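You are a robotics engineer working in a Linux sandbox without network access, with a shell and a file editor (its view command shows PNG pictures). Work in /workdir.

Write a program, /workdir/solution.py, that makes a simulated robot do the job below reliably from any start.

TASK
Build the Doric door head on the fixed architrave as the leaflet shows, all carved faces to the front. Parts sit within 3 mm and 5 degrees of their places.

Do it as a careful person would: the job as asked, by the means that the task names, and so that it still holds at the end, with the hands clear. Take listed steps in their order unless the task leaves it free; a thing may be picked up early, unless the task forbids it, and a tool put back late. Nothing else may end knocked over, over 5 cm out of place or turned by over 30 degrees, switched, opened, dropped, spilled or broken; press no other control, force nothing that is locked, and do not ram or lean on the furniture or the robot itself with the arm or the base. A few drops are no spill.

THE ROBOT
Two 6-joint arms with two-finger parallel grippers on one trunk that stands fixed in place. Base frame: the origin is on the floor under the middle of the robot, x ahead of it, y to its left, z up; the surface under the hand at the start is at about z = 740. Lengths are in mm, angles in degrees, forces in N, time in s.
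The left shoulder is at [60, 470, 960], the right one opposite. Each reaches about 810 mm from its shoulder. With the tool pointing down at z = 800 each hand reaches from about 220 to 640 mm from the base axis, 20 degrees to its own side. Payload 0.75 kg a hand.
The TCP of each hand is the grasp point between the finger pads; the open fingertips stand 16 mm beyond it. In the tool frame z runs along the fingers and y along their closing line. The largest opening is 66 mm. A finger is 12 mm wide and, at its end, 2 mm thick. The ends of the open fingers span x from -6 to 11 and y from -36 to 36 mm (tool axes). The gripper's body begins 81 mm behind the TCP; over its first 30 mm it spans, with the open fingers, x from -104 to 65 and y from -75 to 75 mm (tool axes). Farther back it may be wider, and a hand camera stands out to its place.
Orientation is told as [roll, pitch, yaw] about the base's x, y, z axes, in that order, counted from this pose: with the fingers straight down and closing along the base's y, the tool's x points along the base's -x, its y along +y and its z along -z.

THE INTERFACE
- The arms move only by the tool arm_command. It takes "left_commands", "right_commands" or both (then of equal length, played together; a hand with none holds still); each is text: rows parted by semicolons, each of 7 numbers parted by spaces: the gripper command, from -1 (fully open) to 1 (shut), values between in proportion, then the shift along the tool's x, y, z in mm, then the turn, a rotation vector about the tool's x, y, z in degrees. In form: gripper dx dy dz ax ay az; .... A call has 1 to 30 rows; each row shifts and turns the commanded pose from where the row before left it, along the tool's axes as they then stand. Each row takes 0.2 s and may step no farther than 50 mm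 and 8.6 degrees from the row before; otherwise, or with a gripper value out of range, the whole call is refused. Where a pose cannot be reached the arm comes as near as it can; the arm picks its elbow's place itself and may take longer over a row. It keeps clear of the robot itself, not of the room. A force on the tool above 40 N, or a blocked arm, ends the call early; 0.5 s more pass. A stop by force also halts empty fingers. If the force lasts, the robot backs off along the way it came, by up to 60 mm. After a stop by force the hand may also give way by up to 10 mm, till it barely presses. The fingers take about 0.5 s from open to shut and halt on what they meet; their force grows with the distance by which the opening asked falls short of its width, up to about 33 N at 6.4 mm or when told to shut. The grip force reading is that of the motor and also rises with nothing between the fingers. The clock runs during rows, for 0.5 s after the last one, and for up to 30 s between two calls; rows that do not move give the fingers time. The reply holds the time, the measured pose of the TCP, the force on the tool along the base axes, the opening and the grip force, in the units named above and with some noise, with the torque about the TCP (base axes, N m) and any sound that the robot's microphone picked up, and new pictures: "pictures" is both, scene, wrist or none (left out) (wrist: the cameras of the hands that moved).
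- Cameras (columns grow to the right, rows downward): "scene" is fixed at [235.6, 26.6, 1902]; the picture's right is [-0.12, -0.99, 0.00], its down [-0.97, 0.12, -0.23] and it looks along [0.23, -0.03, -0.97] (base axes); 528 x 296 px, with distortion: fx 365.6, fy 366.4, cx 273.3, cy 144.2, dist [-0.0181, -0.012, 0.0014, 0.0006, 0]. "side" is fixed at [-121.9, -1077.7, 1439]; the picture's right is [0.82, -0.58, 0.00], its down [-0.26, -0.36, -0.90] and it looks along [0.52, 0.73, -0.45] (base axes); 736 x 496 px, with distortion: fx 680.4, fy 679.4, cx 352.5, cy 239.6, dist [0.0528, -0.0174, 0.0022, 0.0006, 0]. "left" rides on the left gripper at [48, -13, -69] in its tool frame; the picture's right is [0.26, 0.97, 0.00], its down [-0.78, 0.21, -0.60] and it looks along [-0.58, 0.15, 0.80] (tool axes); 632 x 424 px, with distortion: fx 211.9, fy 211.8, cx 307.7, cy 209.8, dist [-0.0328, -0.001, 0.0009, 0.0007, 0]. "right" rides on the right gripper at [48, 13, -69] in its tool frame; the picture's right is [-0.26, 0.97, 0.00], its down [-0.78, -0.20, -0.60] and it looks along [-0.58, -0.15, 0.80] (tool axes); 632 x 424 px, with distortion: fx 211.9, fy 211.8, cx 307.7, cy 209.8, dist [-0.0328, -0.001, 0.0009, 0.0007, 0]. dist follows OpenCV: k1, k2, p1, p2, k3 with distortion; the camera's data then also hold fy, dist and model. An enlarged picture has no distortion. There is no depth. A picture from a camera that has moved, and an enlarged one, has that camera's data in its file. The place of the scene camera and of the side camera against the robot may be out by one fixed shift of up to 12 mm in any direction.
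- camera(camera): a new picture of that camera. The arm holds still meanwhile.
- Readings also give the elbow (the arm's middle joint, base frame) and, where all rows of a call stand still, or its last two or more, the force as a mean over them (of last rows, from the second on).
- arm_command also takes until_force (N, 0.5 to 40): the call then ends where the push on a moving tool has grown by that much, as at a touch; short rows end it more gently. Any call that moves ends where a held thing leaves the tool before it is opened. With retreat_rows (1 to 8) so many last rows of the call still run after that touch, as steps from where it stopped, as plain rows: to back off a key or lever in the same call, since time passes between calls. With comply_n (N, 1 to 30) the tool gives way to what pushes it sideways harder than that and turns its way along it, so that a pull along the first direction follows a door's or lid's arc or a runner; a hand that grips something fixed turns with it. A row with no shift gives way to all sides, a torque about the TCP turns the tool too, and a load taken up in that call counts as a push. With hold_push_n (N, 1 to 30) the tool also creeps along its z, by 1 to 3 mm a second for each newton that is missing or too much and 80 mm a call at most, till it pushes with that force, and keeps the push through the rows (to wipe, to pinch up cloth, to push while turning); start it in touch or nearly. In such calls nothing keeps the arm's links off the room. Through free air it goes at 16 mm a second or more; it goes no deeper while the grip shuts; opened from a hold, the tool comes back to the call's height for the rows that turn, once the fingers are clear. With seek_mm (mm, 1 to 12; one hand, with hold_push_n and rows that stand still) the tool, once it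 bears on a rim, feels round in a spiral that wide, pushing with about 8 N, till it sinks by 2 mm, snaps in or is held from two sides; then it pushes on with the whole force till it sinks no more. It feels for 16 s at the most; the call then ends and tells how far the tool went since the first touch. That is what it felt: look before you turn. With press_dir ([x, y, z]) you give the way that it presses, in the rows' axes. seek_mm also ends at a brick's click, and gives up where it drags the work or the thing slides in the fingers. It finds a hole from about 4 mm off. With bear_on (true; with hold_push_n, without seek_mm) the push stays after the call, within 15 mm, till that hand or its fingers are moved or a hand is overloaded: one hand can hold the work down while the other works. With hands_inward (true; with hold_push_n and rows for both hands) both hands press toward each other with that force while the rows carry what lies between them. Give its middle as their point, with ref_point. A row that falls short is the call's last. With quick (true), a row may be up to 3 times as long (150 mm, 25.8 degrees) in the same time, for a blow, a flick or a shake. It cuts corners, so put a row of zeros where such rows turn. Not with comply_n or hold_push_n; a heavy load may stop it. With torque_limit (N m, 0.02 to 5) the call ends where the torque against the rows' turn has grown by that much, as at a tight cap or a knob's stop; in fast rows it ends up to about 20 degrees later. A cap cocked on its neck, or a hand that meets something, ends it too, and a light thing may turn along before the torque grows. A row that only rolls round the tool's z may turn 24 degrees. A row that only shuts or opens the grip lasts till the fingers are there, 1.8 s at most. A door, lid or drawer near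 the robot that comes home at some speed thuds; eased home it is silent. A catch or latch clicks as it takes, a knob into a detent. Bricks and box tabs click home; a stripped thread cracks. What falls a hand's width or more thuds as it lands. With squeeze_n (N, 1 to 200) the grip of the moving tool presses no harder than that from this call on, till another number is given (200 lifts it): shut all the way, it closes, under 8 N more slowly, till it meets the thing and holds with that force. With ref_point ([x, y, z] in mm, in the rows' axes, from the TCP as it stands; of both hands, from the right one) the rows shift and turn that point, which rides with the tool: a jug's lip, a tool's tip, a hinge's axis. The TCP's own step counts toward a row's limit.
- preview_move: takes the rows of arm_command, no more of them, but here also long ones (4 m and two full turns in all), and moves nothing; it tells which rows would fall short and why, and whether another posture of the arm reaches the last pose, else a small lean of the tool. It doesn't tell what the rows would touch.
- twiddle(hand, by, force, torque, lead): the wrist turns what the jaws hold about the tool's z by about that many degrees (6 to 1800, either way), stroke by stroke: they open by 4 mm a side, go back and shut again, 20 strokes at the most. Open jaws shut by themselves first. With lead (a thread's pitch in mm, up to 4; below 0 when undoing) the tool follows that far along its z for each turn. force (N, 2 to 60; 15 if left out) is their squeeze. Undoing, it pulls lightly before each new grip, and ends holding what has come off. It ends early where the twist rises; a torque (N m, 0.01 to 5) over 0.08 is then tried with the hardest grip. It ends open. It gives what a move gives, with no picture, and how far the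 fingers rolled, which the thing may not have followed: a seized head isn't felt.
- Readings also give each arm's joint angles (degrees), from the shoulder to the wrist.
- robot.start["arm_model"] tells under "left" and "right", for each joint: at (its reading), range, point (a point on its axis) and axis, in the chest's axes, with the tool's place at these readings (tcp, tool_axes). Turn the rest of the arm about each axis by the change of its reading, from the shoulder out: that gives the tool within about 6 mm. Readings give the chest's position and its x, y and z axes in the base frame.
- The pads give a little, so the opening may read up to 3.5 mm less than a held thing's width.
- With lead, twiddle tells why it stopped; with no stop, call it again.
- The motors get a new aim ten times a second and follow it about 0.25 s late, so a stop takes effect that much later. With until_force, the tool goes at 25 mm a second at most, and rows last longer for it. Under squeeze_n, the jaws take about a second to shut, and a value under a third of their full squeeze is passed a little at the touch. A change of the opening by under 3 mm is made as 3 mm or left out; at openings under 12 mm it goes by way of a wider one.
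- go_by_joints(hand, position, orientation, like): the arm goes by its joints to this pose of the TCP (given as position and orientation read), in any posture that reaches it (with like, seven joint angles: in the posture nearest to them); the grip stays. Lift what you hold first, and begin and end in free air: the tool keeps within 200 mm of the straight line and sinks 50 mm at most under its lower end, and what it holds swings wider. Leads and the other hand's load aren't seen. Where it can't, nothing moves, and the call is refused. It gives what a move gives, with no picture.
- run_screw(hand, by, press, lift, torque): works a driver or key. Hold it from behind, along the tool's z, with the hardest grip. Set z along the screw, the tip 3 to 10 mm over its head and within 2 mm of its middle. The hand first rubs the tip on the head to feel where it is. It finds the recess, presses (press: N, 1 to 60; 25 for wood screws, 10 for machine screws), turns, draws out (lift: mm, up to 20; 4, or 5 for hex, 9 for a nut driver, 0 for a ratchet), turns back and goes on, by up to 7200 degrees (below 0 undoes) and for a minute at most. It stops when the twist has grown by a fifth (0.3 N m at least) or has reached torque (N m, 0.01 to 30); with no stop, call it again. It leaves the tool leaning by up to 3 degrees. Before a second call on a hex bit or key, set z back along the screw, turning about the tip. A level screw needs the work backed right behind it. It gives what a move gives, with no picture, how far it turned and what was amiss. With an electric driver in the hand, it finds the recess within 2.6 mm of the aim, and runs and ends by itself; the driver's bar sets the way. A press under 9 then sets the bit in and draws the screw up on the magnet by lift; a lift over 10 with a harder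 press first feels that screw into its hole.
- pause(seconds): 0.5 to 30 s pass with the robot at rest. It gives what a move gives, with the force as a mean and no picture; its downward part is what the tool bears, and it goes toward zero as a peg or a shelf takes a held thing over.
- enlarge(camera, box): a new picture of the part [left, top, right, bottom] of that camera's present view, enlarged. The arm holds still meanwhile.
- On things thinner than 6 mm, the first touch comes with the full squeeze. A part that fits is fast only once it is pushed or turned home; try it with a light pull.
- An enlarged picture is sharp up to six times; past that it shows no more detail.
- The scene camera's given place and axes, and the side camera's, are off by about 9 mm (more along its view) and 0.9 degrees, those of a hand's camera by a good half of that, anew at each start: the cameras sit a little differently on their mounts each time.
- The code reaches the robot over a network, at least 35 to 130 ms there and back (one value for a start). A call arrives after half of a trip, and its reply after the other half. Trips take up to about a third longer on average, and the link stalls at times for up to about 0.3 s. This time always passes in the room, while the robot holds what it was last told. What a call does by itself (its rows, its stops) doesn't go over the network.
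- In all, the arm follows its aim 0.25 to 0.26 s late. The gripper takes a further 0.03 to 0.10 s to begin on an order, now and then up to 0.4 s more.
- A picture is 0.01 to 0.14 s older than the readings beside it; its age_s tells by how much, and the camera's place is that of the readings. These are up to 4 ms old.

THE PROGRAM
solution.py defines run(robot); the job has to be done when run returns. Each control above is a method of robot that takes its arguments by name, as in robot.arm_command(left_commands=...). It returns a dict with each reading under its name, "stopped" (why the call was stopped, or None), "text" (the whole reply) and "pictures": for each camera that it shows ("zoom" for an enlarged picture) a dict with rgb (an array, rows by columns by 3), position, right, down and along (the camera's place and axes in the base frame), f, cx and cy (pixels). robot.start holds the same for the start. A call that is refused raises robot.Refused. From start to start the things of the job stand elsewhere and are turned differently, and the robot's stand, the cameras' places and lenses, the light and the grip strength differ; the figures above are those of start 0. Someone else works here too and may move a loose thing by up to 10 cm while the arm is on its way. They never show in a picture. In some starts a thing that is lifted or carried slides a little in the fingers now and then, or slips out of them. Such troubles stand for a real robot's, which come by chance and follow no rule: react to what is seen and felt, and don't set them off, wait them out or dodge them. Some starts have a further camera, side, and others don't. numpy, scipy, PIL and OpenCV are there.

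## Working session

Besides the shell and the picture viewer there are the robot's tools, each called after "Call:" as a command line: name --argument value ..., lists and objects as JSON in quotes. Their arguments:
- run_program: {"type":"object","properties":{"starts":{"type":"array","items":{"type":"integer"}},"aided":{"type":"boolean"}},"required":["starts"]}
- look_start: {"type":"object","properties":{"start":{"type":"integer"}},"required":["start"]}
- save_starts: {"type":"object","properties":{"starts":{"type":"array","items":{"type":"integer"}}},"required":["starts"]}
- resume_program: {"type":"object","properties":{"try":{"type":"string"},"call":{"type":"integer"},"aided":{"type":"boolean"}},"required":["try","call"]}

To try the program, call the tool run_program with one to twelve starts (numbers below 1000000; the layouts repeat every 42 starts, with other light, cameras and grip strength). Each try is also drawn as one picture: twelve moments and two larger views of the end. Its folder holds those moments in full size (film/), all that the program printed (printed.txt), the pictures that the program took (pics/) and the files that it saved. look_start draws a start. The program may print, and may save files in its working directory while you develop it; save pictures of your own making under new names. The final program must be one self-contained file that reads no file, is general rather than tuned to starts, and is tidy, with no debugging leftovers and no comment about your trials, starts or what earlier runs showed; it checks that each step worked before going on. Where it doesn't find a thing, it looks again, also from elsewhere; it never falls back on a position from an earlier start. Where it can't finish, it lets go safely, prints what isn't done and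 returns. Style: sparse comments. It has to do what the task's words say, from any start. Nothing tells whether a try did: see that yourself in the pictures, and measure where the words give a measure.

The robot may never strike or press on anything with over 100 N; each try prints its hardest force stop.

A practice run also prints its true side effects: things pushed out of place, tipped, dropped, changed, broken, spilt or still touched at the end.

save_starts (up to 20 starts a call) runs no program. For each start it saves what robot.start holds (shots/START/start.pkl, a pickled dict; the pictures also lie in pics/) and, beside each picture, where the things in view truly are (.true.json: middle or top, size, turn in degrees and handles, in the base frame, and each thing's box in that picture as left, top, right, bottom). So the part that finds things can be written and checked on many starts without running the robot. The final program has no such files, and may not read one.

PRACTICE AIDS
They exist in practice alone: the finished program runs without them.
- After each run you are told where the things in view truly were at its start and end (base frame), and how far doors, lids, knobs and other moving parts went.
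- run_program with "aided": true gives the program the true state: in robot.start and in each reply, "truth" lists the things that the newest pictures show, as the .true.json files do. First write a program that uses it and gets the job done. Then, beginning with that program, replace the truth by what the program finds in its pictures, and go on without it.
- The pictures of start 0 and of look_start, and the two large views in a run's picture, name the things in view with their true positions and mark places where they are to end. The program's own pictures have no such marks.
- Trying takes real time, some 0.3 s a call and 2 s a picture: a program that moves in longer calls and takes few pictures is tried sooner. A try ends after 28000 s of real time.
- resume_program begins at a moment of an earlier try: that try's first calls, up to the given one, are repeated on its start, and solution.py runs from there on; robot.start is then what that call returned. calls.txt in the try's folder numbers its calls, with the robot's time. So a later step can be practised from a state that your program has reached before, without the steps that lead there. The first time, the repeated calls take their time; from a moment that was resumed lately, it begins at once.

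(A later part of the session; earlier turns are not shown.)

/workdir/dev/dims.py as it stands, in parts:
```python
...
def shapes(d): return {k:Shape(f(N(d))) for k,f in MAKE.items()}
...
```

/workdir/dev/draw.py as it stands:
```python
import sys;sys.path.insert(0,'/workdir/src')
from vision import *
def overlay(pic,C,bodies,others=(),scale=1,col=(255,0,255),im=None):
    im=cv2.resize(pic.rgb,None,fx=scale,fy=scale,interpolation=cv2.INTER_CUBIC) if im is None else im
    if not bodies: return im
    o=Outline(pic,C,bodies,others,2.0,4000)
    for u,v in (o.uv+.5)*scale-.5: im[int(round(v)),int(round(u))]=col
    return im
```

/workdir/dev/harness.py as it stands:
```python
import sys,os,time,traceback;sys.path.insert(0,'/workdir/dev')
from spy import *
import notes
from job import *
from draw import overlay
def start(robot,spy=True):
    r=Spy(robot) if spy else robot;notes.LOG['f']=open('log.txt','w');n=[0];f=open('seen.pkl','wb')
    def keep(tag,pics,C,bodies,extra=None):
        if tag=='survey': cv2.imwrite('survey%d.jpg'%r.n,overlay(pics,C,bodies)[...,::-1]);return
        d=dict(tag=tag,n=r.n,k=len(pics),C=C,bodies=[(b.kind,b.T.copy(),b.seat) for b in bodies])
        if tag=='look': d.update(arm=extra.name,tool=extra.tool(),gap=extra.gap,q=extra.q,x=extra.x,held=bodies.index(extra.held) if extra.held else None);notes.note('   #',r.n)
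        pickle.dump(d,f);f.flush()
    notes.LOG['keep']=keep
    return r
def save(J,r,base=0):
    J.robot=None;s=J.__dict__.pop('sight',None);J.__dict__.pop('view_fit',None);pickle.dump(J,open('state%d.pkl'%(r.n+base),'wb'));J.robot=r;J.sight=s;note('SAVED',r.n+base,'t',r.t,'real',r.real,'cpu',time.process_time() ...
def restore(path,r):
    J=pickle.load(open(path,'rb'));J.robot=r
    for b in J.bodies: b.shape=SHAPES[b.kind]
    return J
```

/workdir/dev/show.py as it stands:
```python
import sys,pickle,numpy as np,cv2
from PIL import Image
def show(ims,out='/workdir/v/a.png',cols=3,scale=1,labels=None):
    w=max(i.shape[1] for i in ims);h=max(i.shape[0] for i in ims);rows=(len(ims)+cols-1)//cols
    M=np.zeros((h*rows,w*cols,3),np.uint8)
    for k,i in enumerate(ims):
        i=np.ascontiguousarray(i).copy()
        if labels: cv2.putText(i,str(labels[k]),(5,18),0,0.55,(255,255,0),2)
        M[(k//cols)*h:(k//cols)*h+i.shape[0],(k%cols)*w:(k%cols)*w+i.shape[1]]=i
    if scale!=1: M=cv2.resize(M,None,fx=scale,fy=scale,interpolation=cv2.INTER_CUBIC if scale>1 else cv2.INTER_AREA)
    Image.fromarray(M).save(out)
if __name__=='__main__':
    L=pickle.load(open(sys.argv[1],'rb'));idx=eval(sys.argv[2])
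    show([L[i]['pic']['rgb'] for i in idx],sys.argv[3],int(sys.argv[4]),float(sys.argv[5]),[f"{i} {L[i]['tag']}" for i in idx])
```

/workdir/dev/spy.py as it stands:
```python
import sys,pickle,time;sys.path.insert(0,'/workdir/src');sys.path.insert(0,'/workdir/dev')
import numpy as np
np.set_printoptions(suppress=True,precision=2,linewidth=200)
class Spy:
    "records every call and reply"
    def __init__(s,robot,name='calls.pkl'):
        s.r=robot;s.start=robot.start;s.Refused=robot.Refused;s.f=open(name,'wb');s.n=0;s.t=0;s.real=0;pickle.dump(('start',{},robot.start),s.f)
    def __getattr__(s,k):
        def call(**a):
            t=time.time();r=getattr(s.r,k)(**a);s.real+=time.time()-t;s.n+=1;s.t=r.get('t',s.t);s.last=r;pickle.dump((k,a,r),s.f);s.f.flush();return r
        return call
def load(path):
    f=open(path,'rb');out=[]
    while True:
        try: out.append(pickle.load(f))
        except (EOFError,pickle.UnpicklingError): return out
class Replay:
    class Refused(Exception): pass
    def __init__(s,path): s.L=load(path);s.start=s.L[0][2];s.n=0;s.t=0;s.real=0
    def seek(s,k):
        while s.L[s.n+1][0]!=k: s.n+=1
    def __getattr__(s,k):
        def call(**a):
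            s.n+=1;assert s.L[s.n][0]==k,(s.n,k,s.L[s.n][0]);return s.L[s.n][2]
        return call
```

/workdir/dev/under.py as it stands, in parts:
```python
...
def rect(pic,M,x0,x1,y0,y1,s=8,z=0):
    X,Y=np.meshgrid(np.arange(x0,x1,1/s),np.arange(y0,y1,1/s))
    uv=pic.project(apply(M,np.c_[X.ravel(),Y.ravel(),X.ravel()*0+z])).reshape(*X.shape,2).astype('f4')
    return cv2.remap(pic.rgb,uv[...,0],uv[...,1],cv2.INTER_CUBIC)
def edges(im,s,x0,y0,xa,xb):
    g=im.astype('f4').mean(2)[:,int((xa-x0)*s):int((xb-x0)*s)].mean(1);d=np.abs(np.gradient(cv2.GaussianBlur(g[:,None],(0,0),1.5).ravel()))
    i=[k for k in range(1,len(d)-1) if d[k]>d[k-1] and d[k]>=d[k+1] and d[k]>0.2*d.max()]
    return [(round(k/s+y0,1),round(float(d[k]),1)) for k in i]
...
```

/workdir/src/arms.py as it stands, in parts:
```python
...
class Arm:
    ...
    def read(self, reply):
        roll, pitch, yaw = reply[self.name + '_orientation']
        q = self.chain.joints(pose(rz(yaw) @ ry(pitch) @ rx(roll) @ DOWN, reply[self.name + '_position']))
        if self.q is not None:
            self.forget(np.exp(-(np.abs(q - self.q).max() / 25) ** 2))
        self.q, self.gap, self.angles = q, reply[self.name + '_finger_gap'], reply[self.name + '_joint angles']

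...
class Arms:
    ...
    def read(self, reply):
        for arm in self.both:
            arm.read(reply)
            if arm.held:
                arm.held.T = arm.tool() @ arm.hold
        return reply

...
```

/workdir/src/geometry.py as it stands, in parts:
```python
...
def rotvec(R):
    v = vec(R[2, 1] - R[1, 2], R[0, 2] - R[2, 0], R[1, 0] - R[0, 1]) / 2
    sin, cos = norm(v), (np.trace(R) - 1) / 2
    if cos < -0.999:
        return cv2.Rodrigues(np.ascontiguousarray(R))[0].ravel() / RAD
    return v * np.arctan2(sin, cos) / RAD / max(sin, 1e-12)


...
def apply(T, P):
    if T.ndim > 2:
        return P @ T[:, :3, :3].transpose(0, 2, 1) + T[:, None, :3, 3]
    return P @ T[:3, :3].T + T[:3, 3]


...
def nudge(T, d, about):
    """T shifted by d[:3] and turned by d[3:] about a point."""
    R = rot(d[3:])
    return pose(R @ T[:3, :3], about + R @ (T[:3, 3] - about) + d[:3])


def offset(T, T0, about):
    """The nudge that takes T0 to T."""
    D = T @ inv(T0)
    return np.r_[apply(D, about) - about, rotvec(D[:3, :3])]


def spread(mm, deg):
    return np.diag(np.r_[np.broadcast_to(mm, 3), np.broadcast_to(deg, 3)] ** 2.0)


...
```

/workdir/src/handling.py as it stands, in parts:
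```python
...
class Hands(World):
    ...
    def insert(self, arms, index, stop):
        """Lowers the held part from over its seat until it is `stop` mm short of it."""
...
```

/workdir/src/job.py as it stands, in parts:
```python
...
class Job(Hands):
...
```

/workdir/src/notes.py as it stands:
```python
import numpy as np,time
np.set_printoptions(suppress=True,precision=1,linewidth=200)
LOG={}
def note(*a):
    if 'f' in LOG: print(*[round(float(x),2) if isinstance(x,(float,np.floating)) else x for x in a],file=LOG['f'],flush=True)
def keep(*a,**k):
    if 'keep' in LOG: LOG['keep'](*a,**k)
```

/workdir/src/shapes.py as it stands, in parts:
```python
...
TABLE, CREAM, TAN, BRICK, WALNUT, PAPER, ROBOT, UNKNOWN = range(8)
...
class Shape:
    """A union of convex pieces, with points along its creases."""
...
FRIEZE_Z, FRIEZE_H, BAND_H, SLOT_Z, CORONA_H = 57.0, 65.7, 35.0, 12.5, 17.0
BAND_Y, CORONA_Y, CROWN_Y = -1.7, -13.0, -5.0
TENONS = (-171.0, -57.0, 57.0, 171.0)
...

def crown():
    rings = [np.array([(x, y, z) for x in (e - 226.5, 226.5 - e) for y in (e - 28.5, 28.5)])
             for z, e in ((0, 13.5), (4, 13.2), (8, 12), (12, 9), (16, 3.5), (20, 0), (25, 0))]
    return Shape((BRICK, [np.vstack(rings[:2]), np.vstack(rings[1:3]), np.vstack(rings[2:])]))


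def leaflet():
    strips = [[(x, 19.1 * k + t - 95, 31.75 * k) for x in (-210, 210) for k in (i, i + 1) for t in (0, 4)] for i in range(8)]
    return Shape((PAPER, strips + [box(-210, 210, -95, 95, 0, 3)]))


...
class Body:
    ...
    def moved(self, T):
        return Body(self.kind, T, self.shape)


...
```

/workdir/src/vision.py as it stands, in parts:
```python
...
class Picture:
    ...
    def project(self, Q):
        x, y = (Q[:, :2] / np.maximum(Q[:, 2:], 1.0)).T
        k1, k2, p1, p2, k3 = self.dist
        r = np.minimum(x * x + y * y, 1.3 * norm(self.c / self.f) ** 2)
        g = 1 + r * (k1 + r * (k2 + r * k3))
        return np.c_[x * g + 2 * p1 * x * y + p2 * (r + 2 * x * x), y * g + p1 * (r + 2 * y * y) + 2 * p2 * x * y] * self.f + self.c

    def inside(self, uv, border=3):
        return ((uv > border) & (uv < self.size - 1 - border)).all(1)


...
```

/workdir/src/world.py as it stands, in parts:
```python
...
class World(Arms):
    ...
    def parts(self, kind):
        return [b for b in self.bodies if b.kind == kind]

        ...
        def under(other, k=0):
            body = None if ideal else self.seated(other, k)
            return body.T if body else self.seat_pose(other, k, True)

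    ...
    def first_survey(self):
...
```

View /workdir/v/a.png

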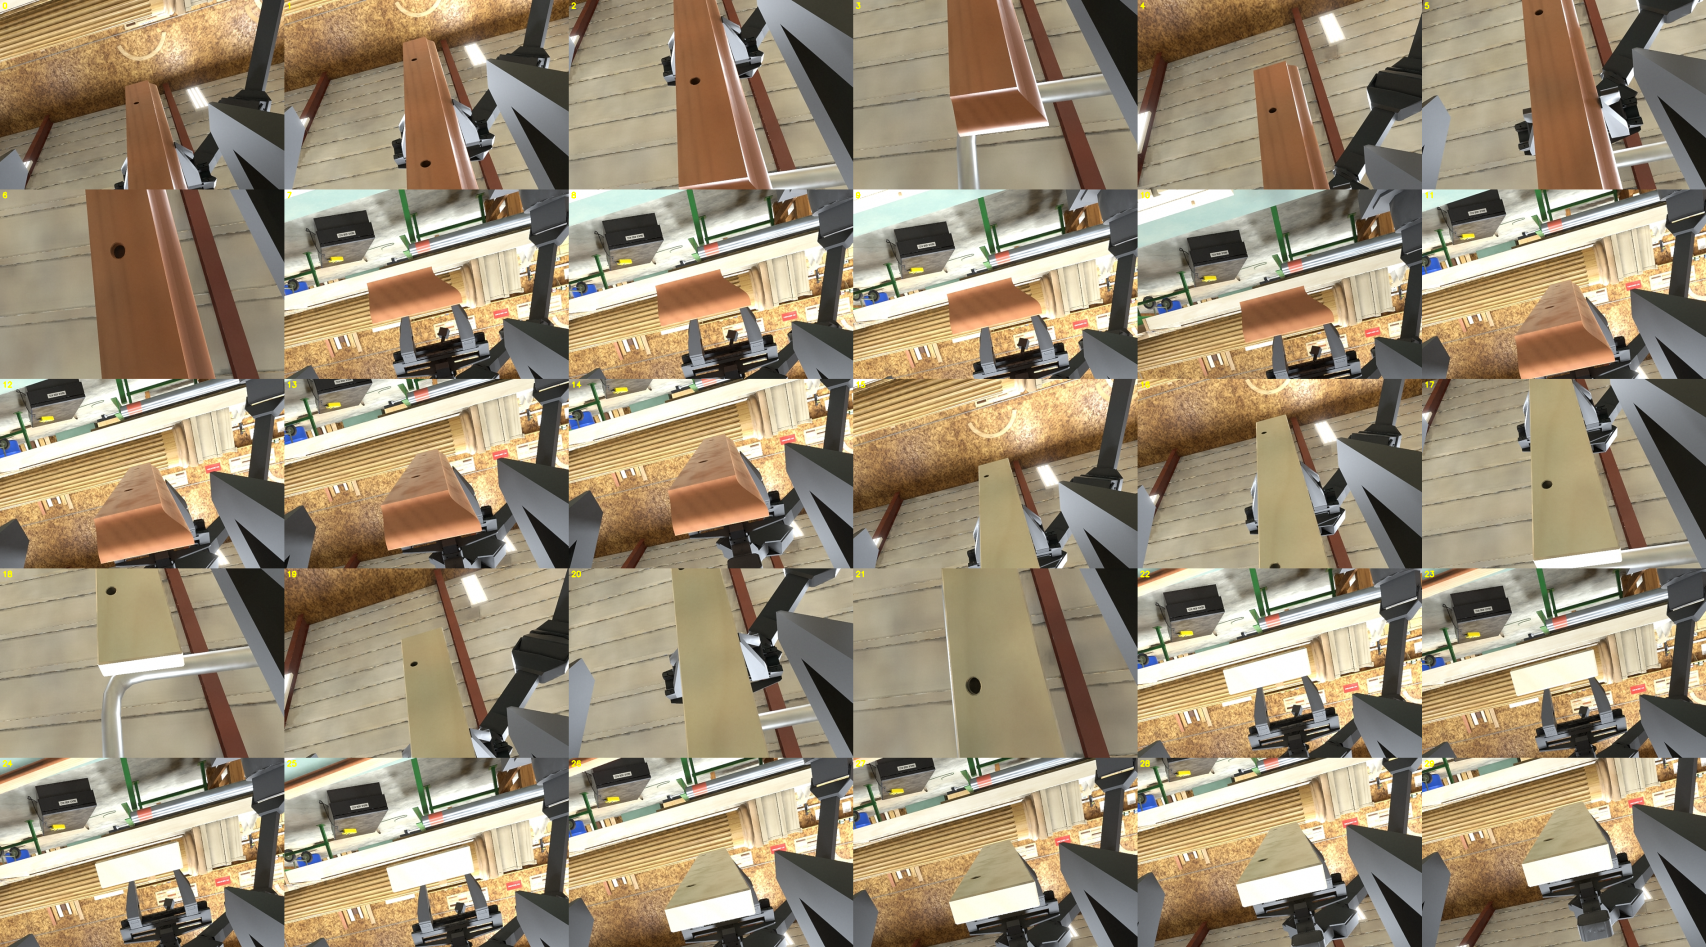

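```bash
cd /workdir; cat > /tmp/a.py <<'E'
import sys;sys.path.insert(0,'/workdir/dev')
from under import *
U=pickle.load(open('runs/017_start0/under.pkl','rb'))
ims=[]
for i,j in ((0,4),(2,4),(3,4),(1,3)):
    u=U[i];pics=[Picture(p) for p in u['pics']];b=Body(u['kind'],u['T'])
    f=Fit(pics,u['C'],None,[b],{b:(b.T,spread(1.5,.3))},(),(6,4,3,2,1.5,1,.8,.8));print(f.score,offset(f.T[b],b.T,b.middle))
    im=overlay(pics[j],u['C'],[b.moved(f.T[b])],scale=1.4,col=(0,255,255));ims.append(im)
show(ims,cols=2)
E
python /tmp/a.py
```

```text
0.33898934384801616 [ 0.5 -5.6 -4.8  0.7  0.9 -0.3]
0.15655188919351576 [ 0.4 -1.6 -1.1  0.6  0.1  0.1]
0.18669950057637946 [ 0.8  2.  -4.2 -0.6  0.6  0.1]
0.3749779747277409 [ 0.6 -0.9 -4.4  0.1  0.5 -0. ]
```

View /workdir/v/a.png

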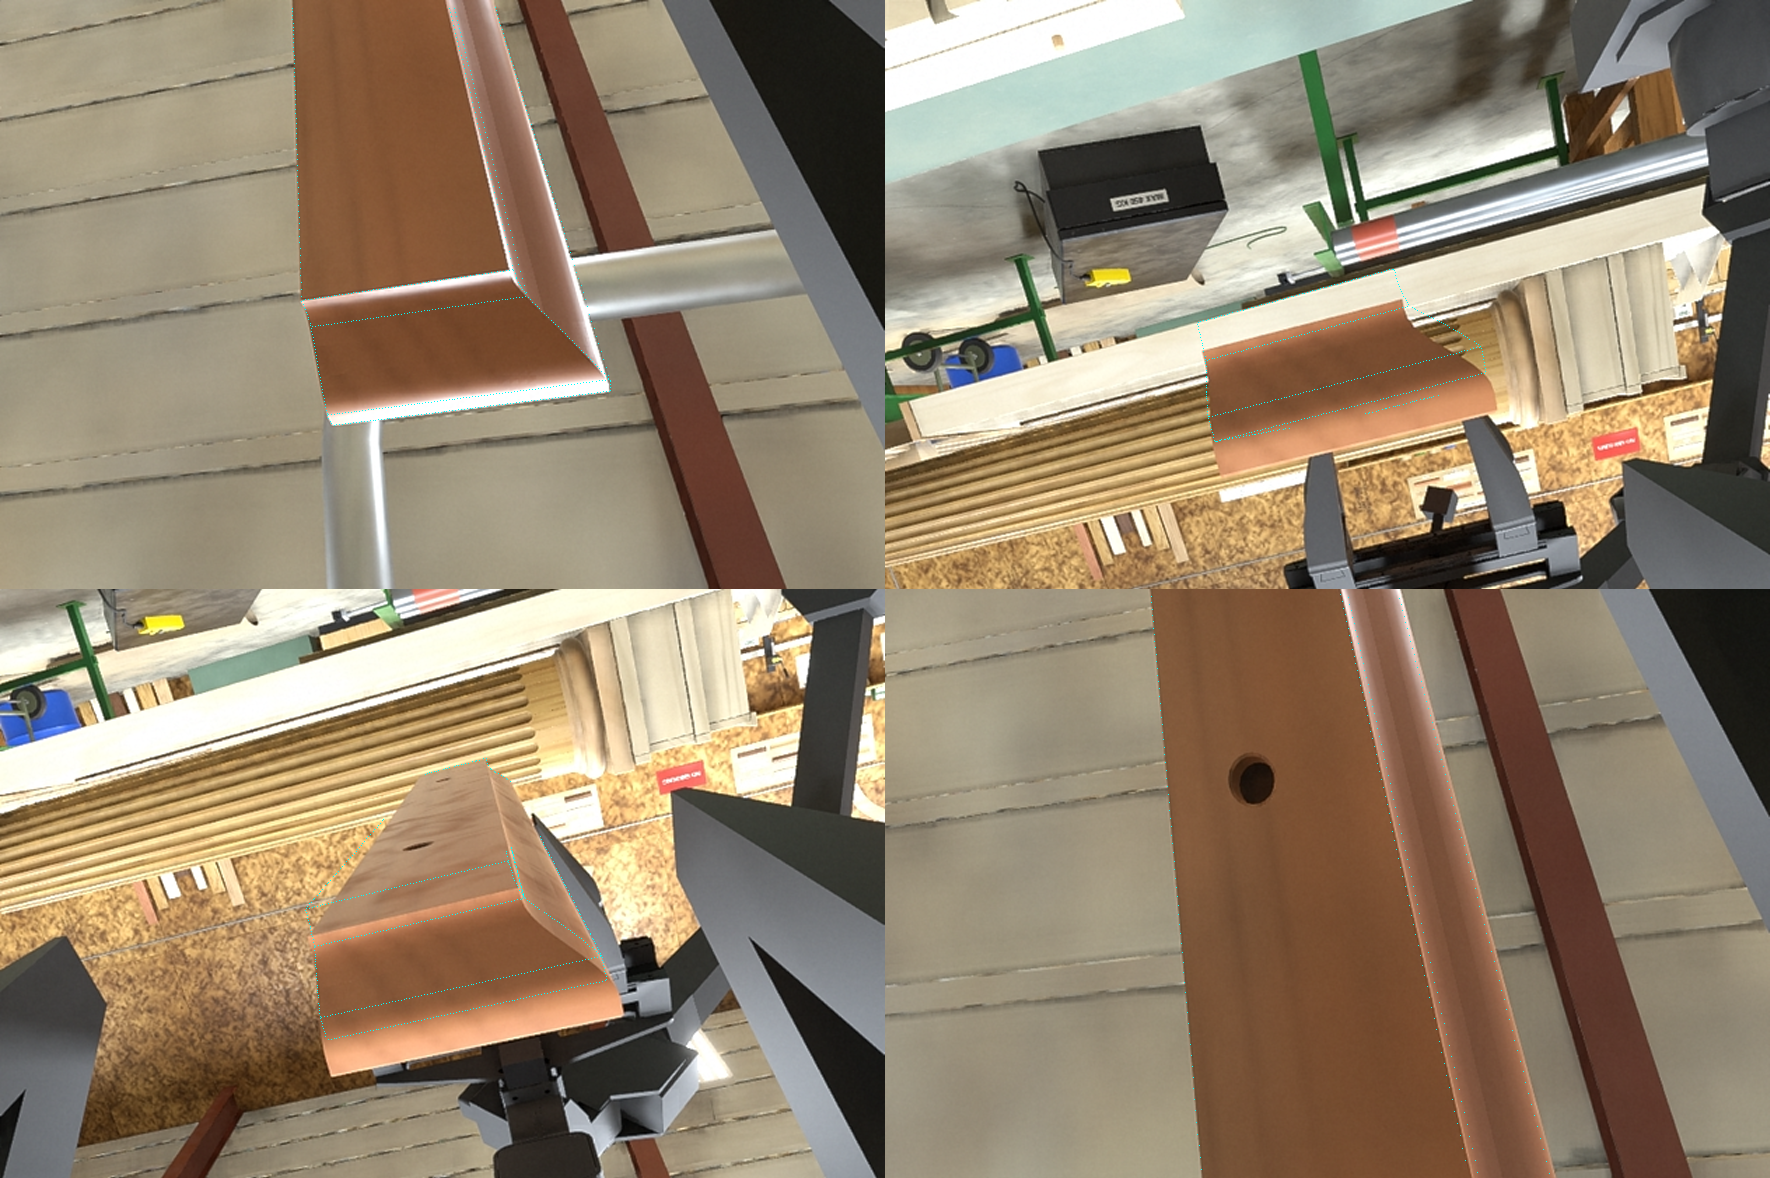

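```bash
cd /workdir; cat > /tmp/a.py <<'E'
import sys;sys.path.insert(0,'/workdir/dev')
from under import *
from scipy.optimize import least_squares
U=pickle.load(open('runs/017_start0/under.pkl','rb'))
def make(L,H,E,z0,z1,w=28.65):
    zs=np.r_[0,np.linspace(z0,z1,7),H];s=np.clip((zs-z0)/(z1-z0),0,1);es=E*(1+np.cos(np.pi*s))/2
    ring=[np.array([(x,y,z) for x in (e-L,L-e) for y in (e-w,w)]) for z,e in zip(zs,es)]
    return Shape((BRICK,[np.vstack(ring[i:i+2]) for i in range(4)]+[np.vstack(ring[4:])]))
P=[[Picture(p) for p in u['pics']] for u in U[:4]];Ts=[]
sh=make(226.5,25,13.5,1,21)
for u,pics in zip(U,P):
    best=None
    for dz,dr in product((0,-4,-8),(0,1,-1)):
        b=Body('crown',nudge(u['T'],vec(0,0,dz,dr,0,0),u['T'][:3,3]),sh)
        f=Fit(pics[:1]+pics[-2:],u['C'],None,[b],{b:(b.T,spread(3,1))},(),(6,4,3,2,1.5,1),200)
        if best is None or f.support>best[0]: best=(f.support,f.T[b],f.score)
    Ts.append(best[1]);print(best[0],best[2],offset(best[1],u['T'],u['T'][:3,3]))
def ev(p,keep=False):
    sh=make(*p);t=0
    for i,(u,pics) in enumerate(zip(U,P)):
        b=Body('crown',Ts[i],sh);f=Fit(pics[1:],u['C'],None,[b],{b:(b.T,spread(3,1))},(),(3,1.5,1,.8),300);t+=f.score
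        if keep: Ts[i]=f.T[b]
    return t
p=vec(226.5,25,13.5,1,21)
for it in range(2):
  for k,st in enumerate((2,.7,.5,.9,1)):
    st/=1+it;c=[p+np.eye(5)[k]*st*m for m in(-2,-1,0,1,2)];c=[x for x in c if x[3]>0.05 and x[4]<x[1]-.2];v=[ev(x) for x in c];p=c[int(np.argmax(v))];ev(p,True);print(k,np.round(v,2).tolist(),p.tolist())
sh=make(*p);pickle.dump((p,Ts),open('/tmp/crown.pkl','wb'))
show([overlay(P[i][j],U[i]['C'],[Body('crown',Ts[i],sh)],scale=1.4,col=(0,255,255)) for i,j in ((0,4),(2,4),(3,4),(0,2))],cols=2)
for T,u in zip(Ts,U): print(offset(T,u['T'],u['T'][:3,3]))
E
time python /tmp/a.py
```

```text
140.73262789542787 0.37635667656068655 [ 0.2 -5.2 -3.9  0.8  1.1 -0.2]
154.29075093112746 0.40654719000150935 [-0.7 -0.6 -7.9  0.1  2.  -0. ]
31.943856075395914 0.2995135703283362 [ 0.9 -5.5 -3.  -1.6  0.7 -0.2]
69.77777988483018 0.32350049537138087 [-0.1 -8.9 -2.4 -1.2  0.8  0.1]
0 [1.43, 1.41, 1.44, 1.45, 1.44] [228.5, 25.0, 13.5, 1.0, 21.0]
1 [1.46, 1.46, 1.47, 1.52, 1.51] [228.5, 25.7, 13.5, 1.0, 21.0]
2 [1.44, 1.47, 1.52, 1.24, 1.21] [228.5, 25.7, 13.5, 1.0, 21.0]
3 [1.5, 1.51, 1.32, 1.31] [228.5, 25.7, 13.5, 1.0, 21.0]
4 [1.21, 1.27, 1.52, 1.54, 1.52] [228.5, 25.7, 13.5, 1.0, 22.0]
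0 [1.52, 1.55, 1.55, 1.55, 1.55] [228.5, 25.7, 13.5, 1.0, 22.0]
1 [1.48, 1.53, 1.55, 1.5, 1.51] [228.5, 25.7, 13.5, 1.0, 22.0]
2 [1.5, 1.53, 1.55, 1.55, 1.56] [228.5, 25.7, 14.0, 1.0, 22.0]
3 [1.53, 1.55, 1.57, 1.59, 1.6] [228.5, 25.7, 14.0, 1.9, 22.0]
4 [1.35, 1.37, 1.6, 1.57, 1.52] [228.5, 25.7, 14.0, 1.9, 22.0]
[ 0.1 -4.  -4.5  0.8  1.6 -0.2]
[ -1.4 -15.5 -10.    0.1   3.3   0. ]
[ 1.6 -5.  -2.6 -1.5  0.5 -0.4]
[ 0.  -4.8 -2.4 -1.3  0.5  0. ]
real	0m28.411s
user	0m27.840s
sys	0m0.315s
```

View /workdir/v/a.png

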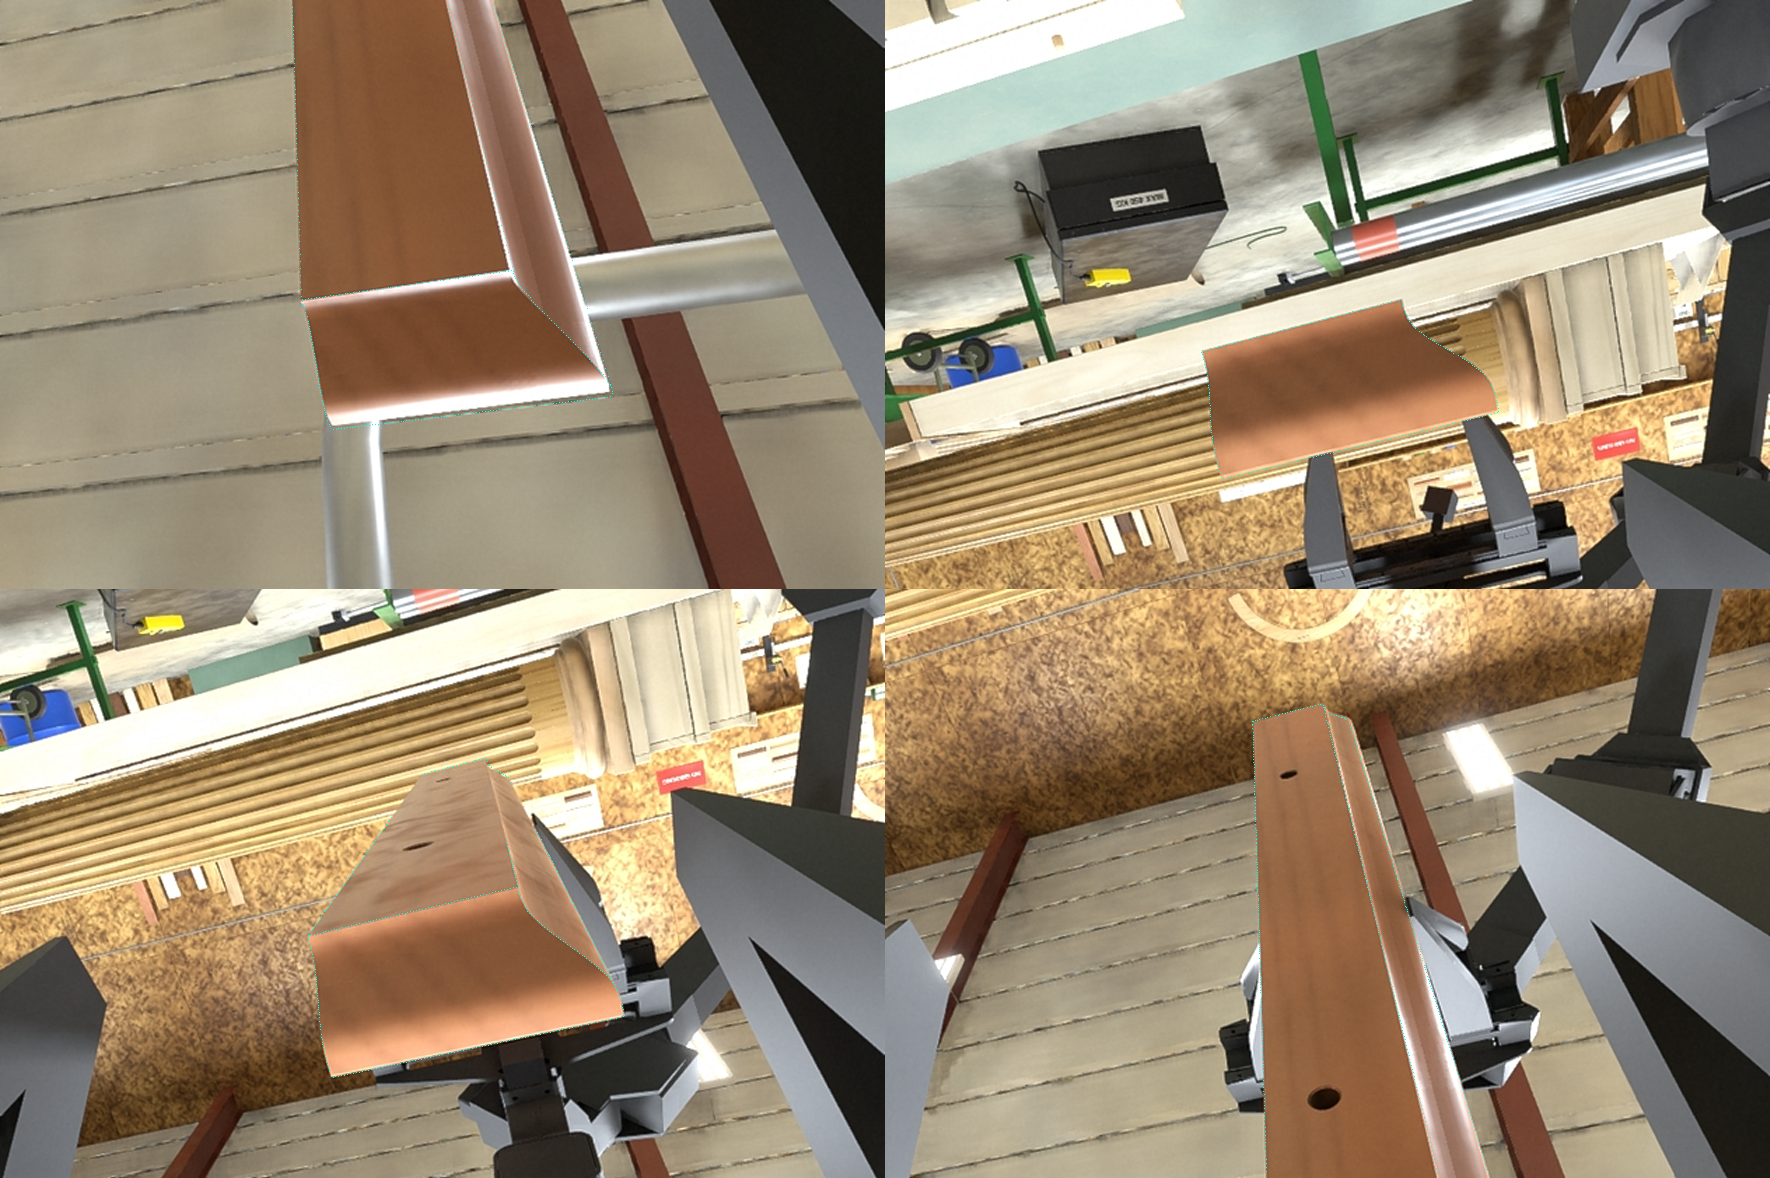

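```bash
cd /workdir; cat > /tmp/b.py <<'E'
import sys;sys.path.insert(0,'/workdir/dev')
from under import *
U=pickle.load(open('runs/017_start0/under.pkl','rb'))
exec(open('/tmp/a.py').read().split('U=pickle')[1].split('\n',1)[1].split('P=[[')[0])
ims=[]
for kind,sh,idx,xs in (('crown',make(228.5,25.8,14,2,22),(0,1),(120,-120)),('corona',SHAPES['corona'],(4,5),(150,-150))):
  for i in idx:
    u=U[i];pics=[Picture(p) for p in u['pics']];T0=u['T'] if kind=='corona' else nudge(u['T'],vec(0,-5,-3,0,.7,0),u['T'][:3,3])
    b=Body(kind,T0,sh);f=Fit(pics,u['C'],None,[b],{b:(b.T,spread(2,.5))},(),(6,4,3,2,1.5,1,.8,.8));M=inv(u['C'])@f.T[b];print(kind,f.score,offset(f.T[b],u['T'],u['T'][:3,3]))
    for x in xs:
        best=None
        for p in pics[1:]:
            if p.inside(p.project(apply(M,np.array([[x-18,-30,0],[x+18,30,0],[x-18,30,0],[x+18,-30,0.]])))).all(): best=p
        if best is None: continue
        im=rect(best,M,x-20,x+20,-34,34,6);ims.append(im);g=im.astype('f4').mean(2)[60:-50];m=g<0.72*np.median(g);n,lab,st,c=cv2.connectedComponentsWithStats(m.astype('u1'));k=1+st[1:,4].argmax()
        print('   hole',x-20+(st[k,0]+st[k,2]/2-.5)/6,-24+(st[k,1]+st[k,3]/2-.5)/6,st[k,2:4]/6,[(float(a),b) for a,b in edges(im,6,x-20,-34,x+12,x+19)])
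show(ims,cols=8)
E
python /tmp/b.py
```

```text
crown 0.34030294853450976 [ 0.3 -3.5 -3.9  0.7  0.4 -0.1]
   hole 122.33333333333333 10.916666666666664 [9.8 9.7] [(-33.3, 19.7), (-27.0, 17.0), (-24.8, 10.3), (-23.7, 6.1), (-19.2, 6.4), (-16.8, 9.7), (-14.8, 24.1), (28.7, 15.0)]
   hole -118.83333333333333 10.833333333333336 [9.8 9.2] [(-27.7, 22.9), (-26.7, 12.9), (-16.0, 13.1), (-14.8, 17.9)]
crown 0.41515396029229645 [-0.1 -4.7 -6.2  0.3  0.2 -0.1]
   hole 118.41666666666667 11.083333333333336 [9.3 9.3] [(-27.3, 7.2), (-26.7, 5.9), (-15.5, 5.0), (-14.7, 14.3), (28.7, 15.0)]
   hole -118.5 10.75 [9.5 9. ] [(-27.3, 26.8), (-26.2, 14.9), (-16.0, 19.6), (-14.7, 31.9), (28.7, 14.2)]
corona 0.3024851380210207 [ 0.2 -2.2 -1.5  0.1 -0.1  0.1]
   hole 149.33333333333334 15.25 [9.8 9.3] [(-33.7, 7.1), (-28.0, 3.1), (28.0, 9.2), (29.0, 4.2)]
   hole -149.83333333333334 15.333333333333336 [9.8 9.5] [(-33.2, 8.7), (-28.8, 15.4), (-27.5, 5.5), (28.0, 8.1), (29.2, 16.2)]
corona 0.2873329091854795 [ 0.3  0.5 -1.4  0.4 -0.1  0.1]
   hole 153.16666666666666 15.416666666666664 [9.5 9.7] [(28.2, 12.4), (28.8, 11.6), (29.7, 18.8)]
   hole -149.5 15.416666666666664 [9.8 9.7] [(-31.7, 1.3), (-29.0, 1.9), (-27.8, 5.2), (28.2, 5.7)]
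```

View /workdir/v/a.png

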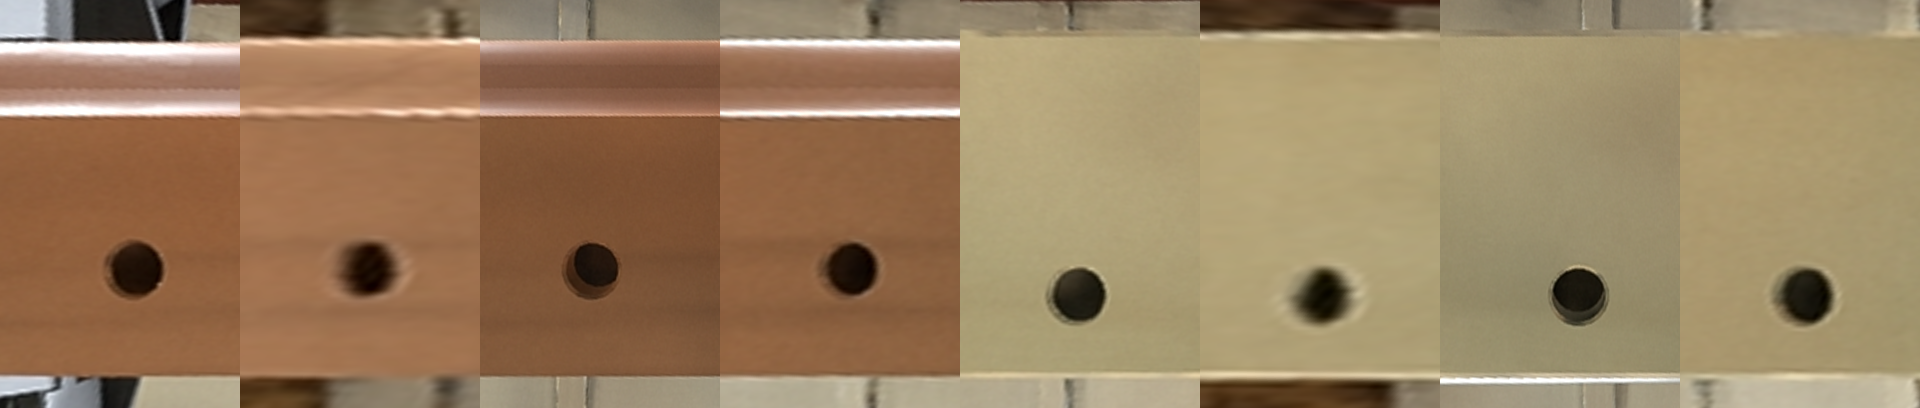

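```bash
cd /workdir; python - <<'E'
import re
s=open('src/shapes.py').read()
s=s.replace("BAND_Y, CORONA_Y, CROWN_Y = -1.7, -13.0, -5.0","BAND_Y, CORONA_Y, CROWN_Y = -1.7, -12.35, -14.9")
a=s.index("def crown():");b=s.index("def leaflet():")
s=s[:a]+'''def crown():
    rings = [np.array([(x, y, z) for x in (e - 226.5, 226.5 - e) for y in (e - 28.65, 28.65)])
             for z, e in ((0, 14), (4.5, 13.5), (8.5, 10.7), (12, 7), (15.5, 3.3), (19, 0.7), (22, 0), (25.8, 0))]
    return Shape((BRICK, [np.vstack(rings[:2]), np.vstack(rings[1:3]), np.vstack(rings[2:])]))


'''+s[b:]
open('src/shapes.py','w').write(s)
E
cat > dev/surveys.py <<'E'
import sys;sys.path.insert(0,'/workdir/dev')
from harness import *
import io
for d in sys.argv[1:]:
    r=Replay('/workdir/runs/%s/calls.pkl'%d);J=Job(r);r.seek('camera');f=notes.LOG['f']=io.StringIO();t=time.time()
    J.first_survey();print(d,round(time.time()-t,1),{k:len(J.parts(k)) for k in COUNTS},[l.strip() for l in f.getvalue().split('\n') if 'facing c' in l or 'refit c' in l],[(k,round(rotvec(J.parts(k)[0].T[:3,:3])[2],1)) for k in('architrave','band','corona','crown')])
    pickle.dump([(b.kind,b.T) for b in J.bodies],open('/workdir/runs/%s/bodies.pkl'%d,'wb'))
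E
python dev/surveys.py 010_start0 010_start8 010_start9 010_start12 & python dev/surveys.py 013_start1 013_start5 013_start10; wait
```

```text
013_start1 23.3 {'triglyph': 4, 'panel': 3, 'band': 1, 'dentil': 8, 'corona': 1, 'crown': 1} ['facing corona 351.62 341.63 13.99', 'refit corona 0.75 642 [-0.  0.  0.  0. -0.  0.]', 'facing crown 168.04 51.52 120.52', 'refit crown 0.63 389 [-0.1 -0.  -0.   0.   0.  -0. ]'] [('architrave', np.float64(-90.0)), ('band', np.float64(1.2)), ('corona', np.float64(0.2)), ('crown', np.float64(11.8))]
013_start5 21.3 {'triglyph': 4, 'panel': 3, 'band': 1, 'dentil': 8, 'corona': 1, 'crown': 1} ['facing corona 353.4 341.63 15.77', 'refit corona 0.75 642 [-0.1  0.   0.   0.  -0.   0. ]', 'facing crown 80.69 114.01 -29.33', 'refit crown 0.5 386 [ -0.   -0.    0.    0.   -0.2 180. ]'] [('architrave', np.float64(-90.3)), ('band', np.float64(2.9)), ('corona', np.float64(-0.3)), ('crown', np.float64(170.2))]
013_start10 23.4 {'triglyph': 4, 'panel': 3, 'band': 1, 'dentil': 8, 'corona': 1, 'crown': 1} ['facing corona 366.04 356.27 13.77', 'refit corona 0.77 646 [ 0.  0.  0.  0. -0.  0.]', 'facing crown 139.81 131.67 12.13', 'refit crown 0.56 386 [-0.1 -0.  -0.   0.   0.  -0. ]'] [('architrave', np.float64(-90.3)), ('band', np.float64(-5.0)), ('corona', np.float64(-4.1)), ('crown', np.float64(8.4))]
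010_start0 22.9 {'triglyph': 4, 'panel': 3, 'band': 1, 'dentil': 8, 'corona': 1, 'crown': 1} ['facing corona 346.85 333.98 16.87', 'refit corona 0.74 643 [ 0.1  0.   0.   0.  -0.1  0. ]', 'facing crown 151.31 56.36 98.95', 'refit crown 0.58 394 [-0. -0. -0.  0.  0. -0.]'] [('architrave', np.float64(-90.0)), ('band', np.float64(-0.9)), ('corona', np.float64(-1.1)), ('crown', np.float64(6.8))]
010_start8 29.5 {'triglyph': 4, 'panel': 3, 'band': 1, 'dentil': 8, 'corona': 1, 'crown': 1} ['facing corona 340.67 328.61 16.06', 'refit corona 0.74 628 [ 0.1 -0.   0.   0.  -0.  -0. ]', 'facing crown 211.33 60.79 154.55', 'refit crown 0.75 381 [-0. -0. -0.  0.  0. -0.]'] [('architrave', np.float64(-89.5)), ('band', np.float64(-3.5)), ('corona', np.float64(2.7)), ('crown', np.float64(4.7))]
010_start9 21.9 {'triglyph': 4, 'panel': 3, 'band': 1, 'dentil': 8, 'corona': 1, 'crown': 1} ['facing corona 361.48 347.48 17.99', 'refit corona 0.76 644 [ 0.  0.  0.  0. -0.  0.]', 'facing crown 77.14 124.05 -42.9', 'refit crown 0.52 393 [  0.   -0.   -0.    0.1  -0.1 180. ]'] [('architrave', np.float64(-90.8)), ('band', np.float64(-3.8)), ('corona', np.float64(0.5)), ('crown', np.float64(178.8))]
010_start12 21.0 {'triglyph': 4, 'panel': 3, 'band': 1, 'dentil': 8, 'corona': 1, 'crown': 1} ['facing corona 331.76 323.69 12.07', 'refit corona 0.72 643 [ 0.1  0.   0.   0.  -0.1  0. ]', 'facing crown 149.85 45.31 108.54', 'refit crown 0.57 400 [ 0.  0.  0.  0. -0.  0.]'] [('architrave', np.float64(-89.3)), ('band', np.float64(-0.5)), ('corona', np.float64(-2.3)), ('crown', np.float64(4.6))]
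```

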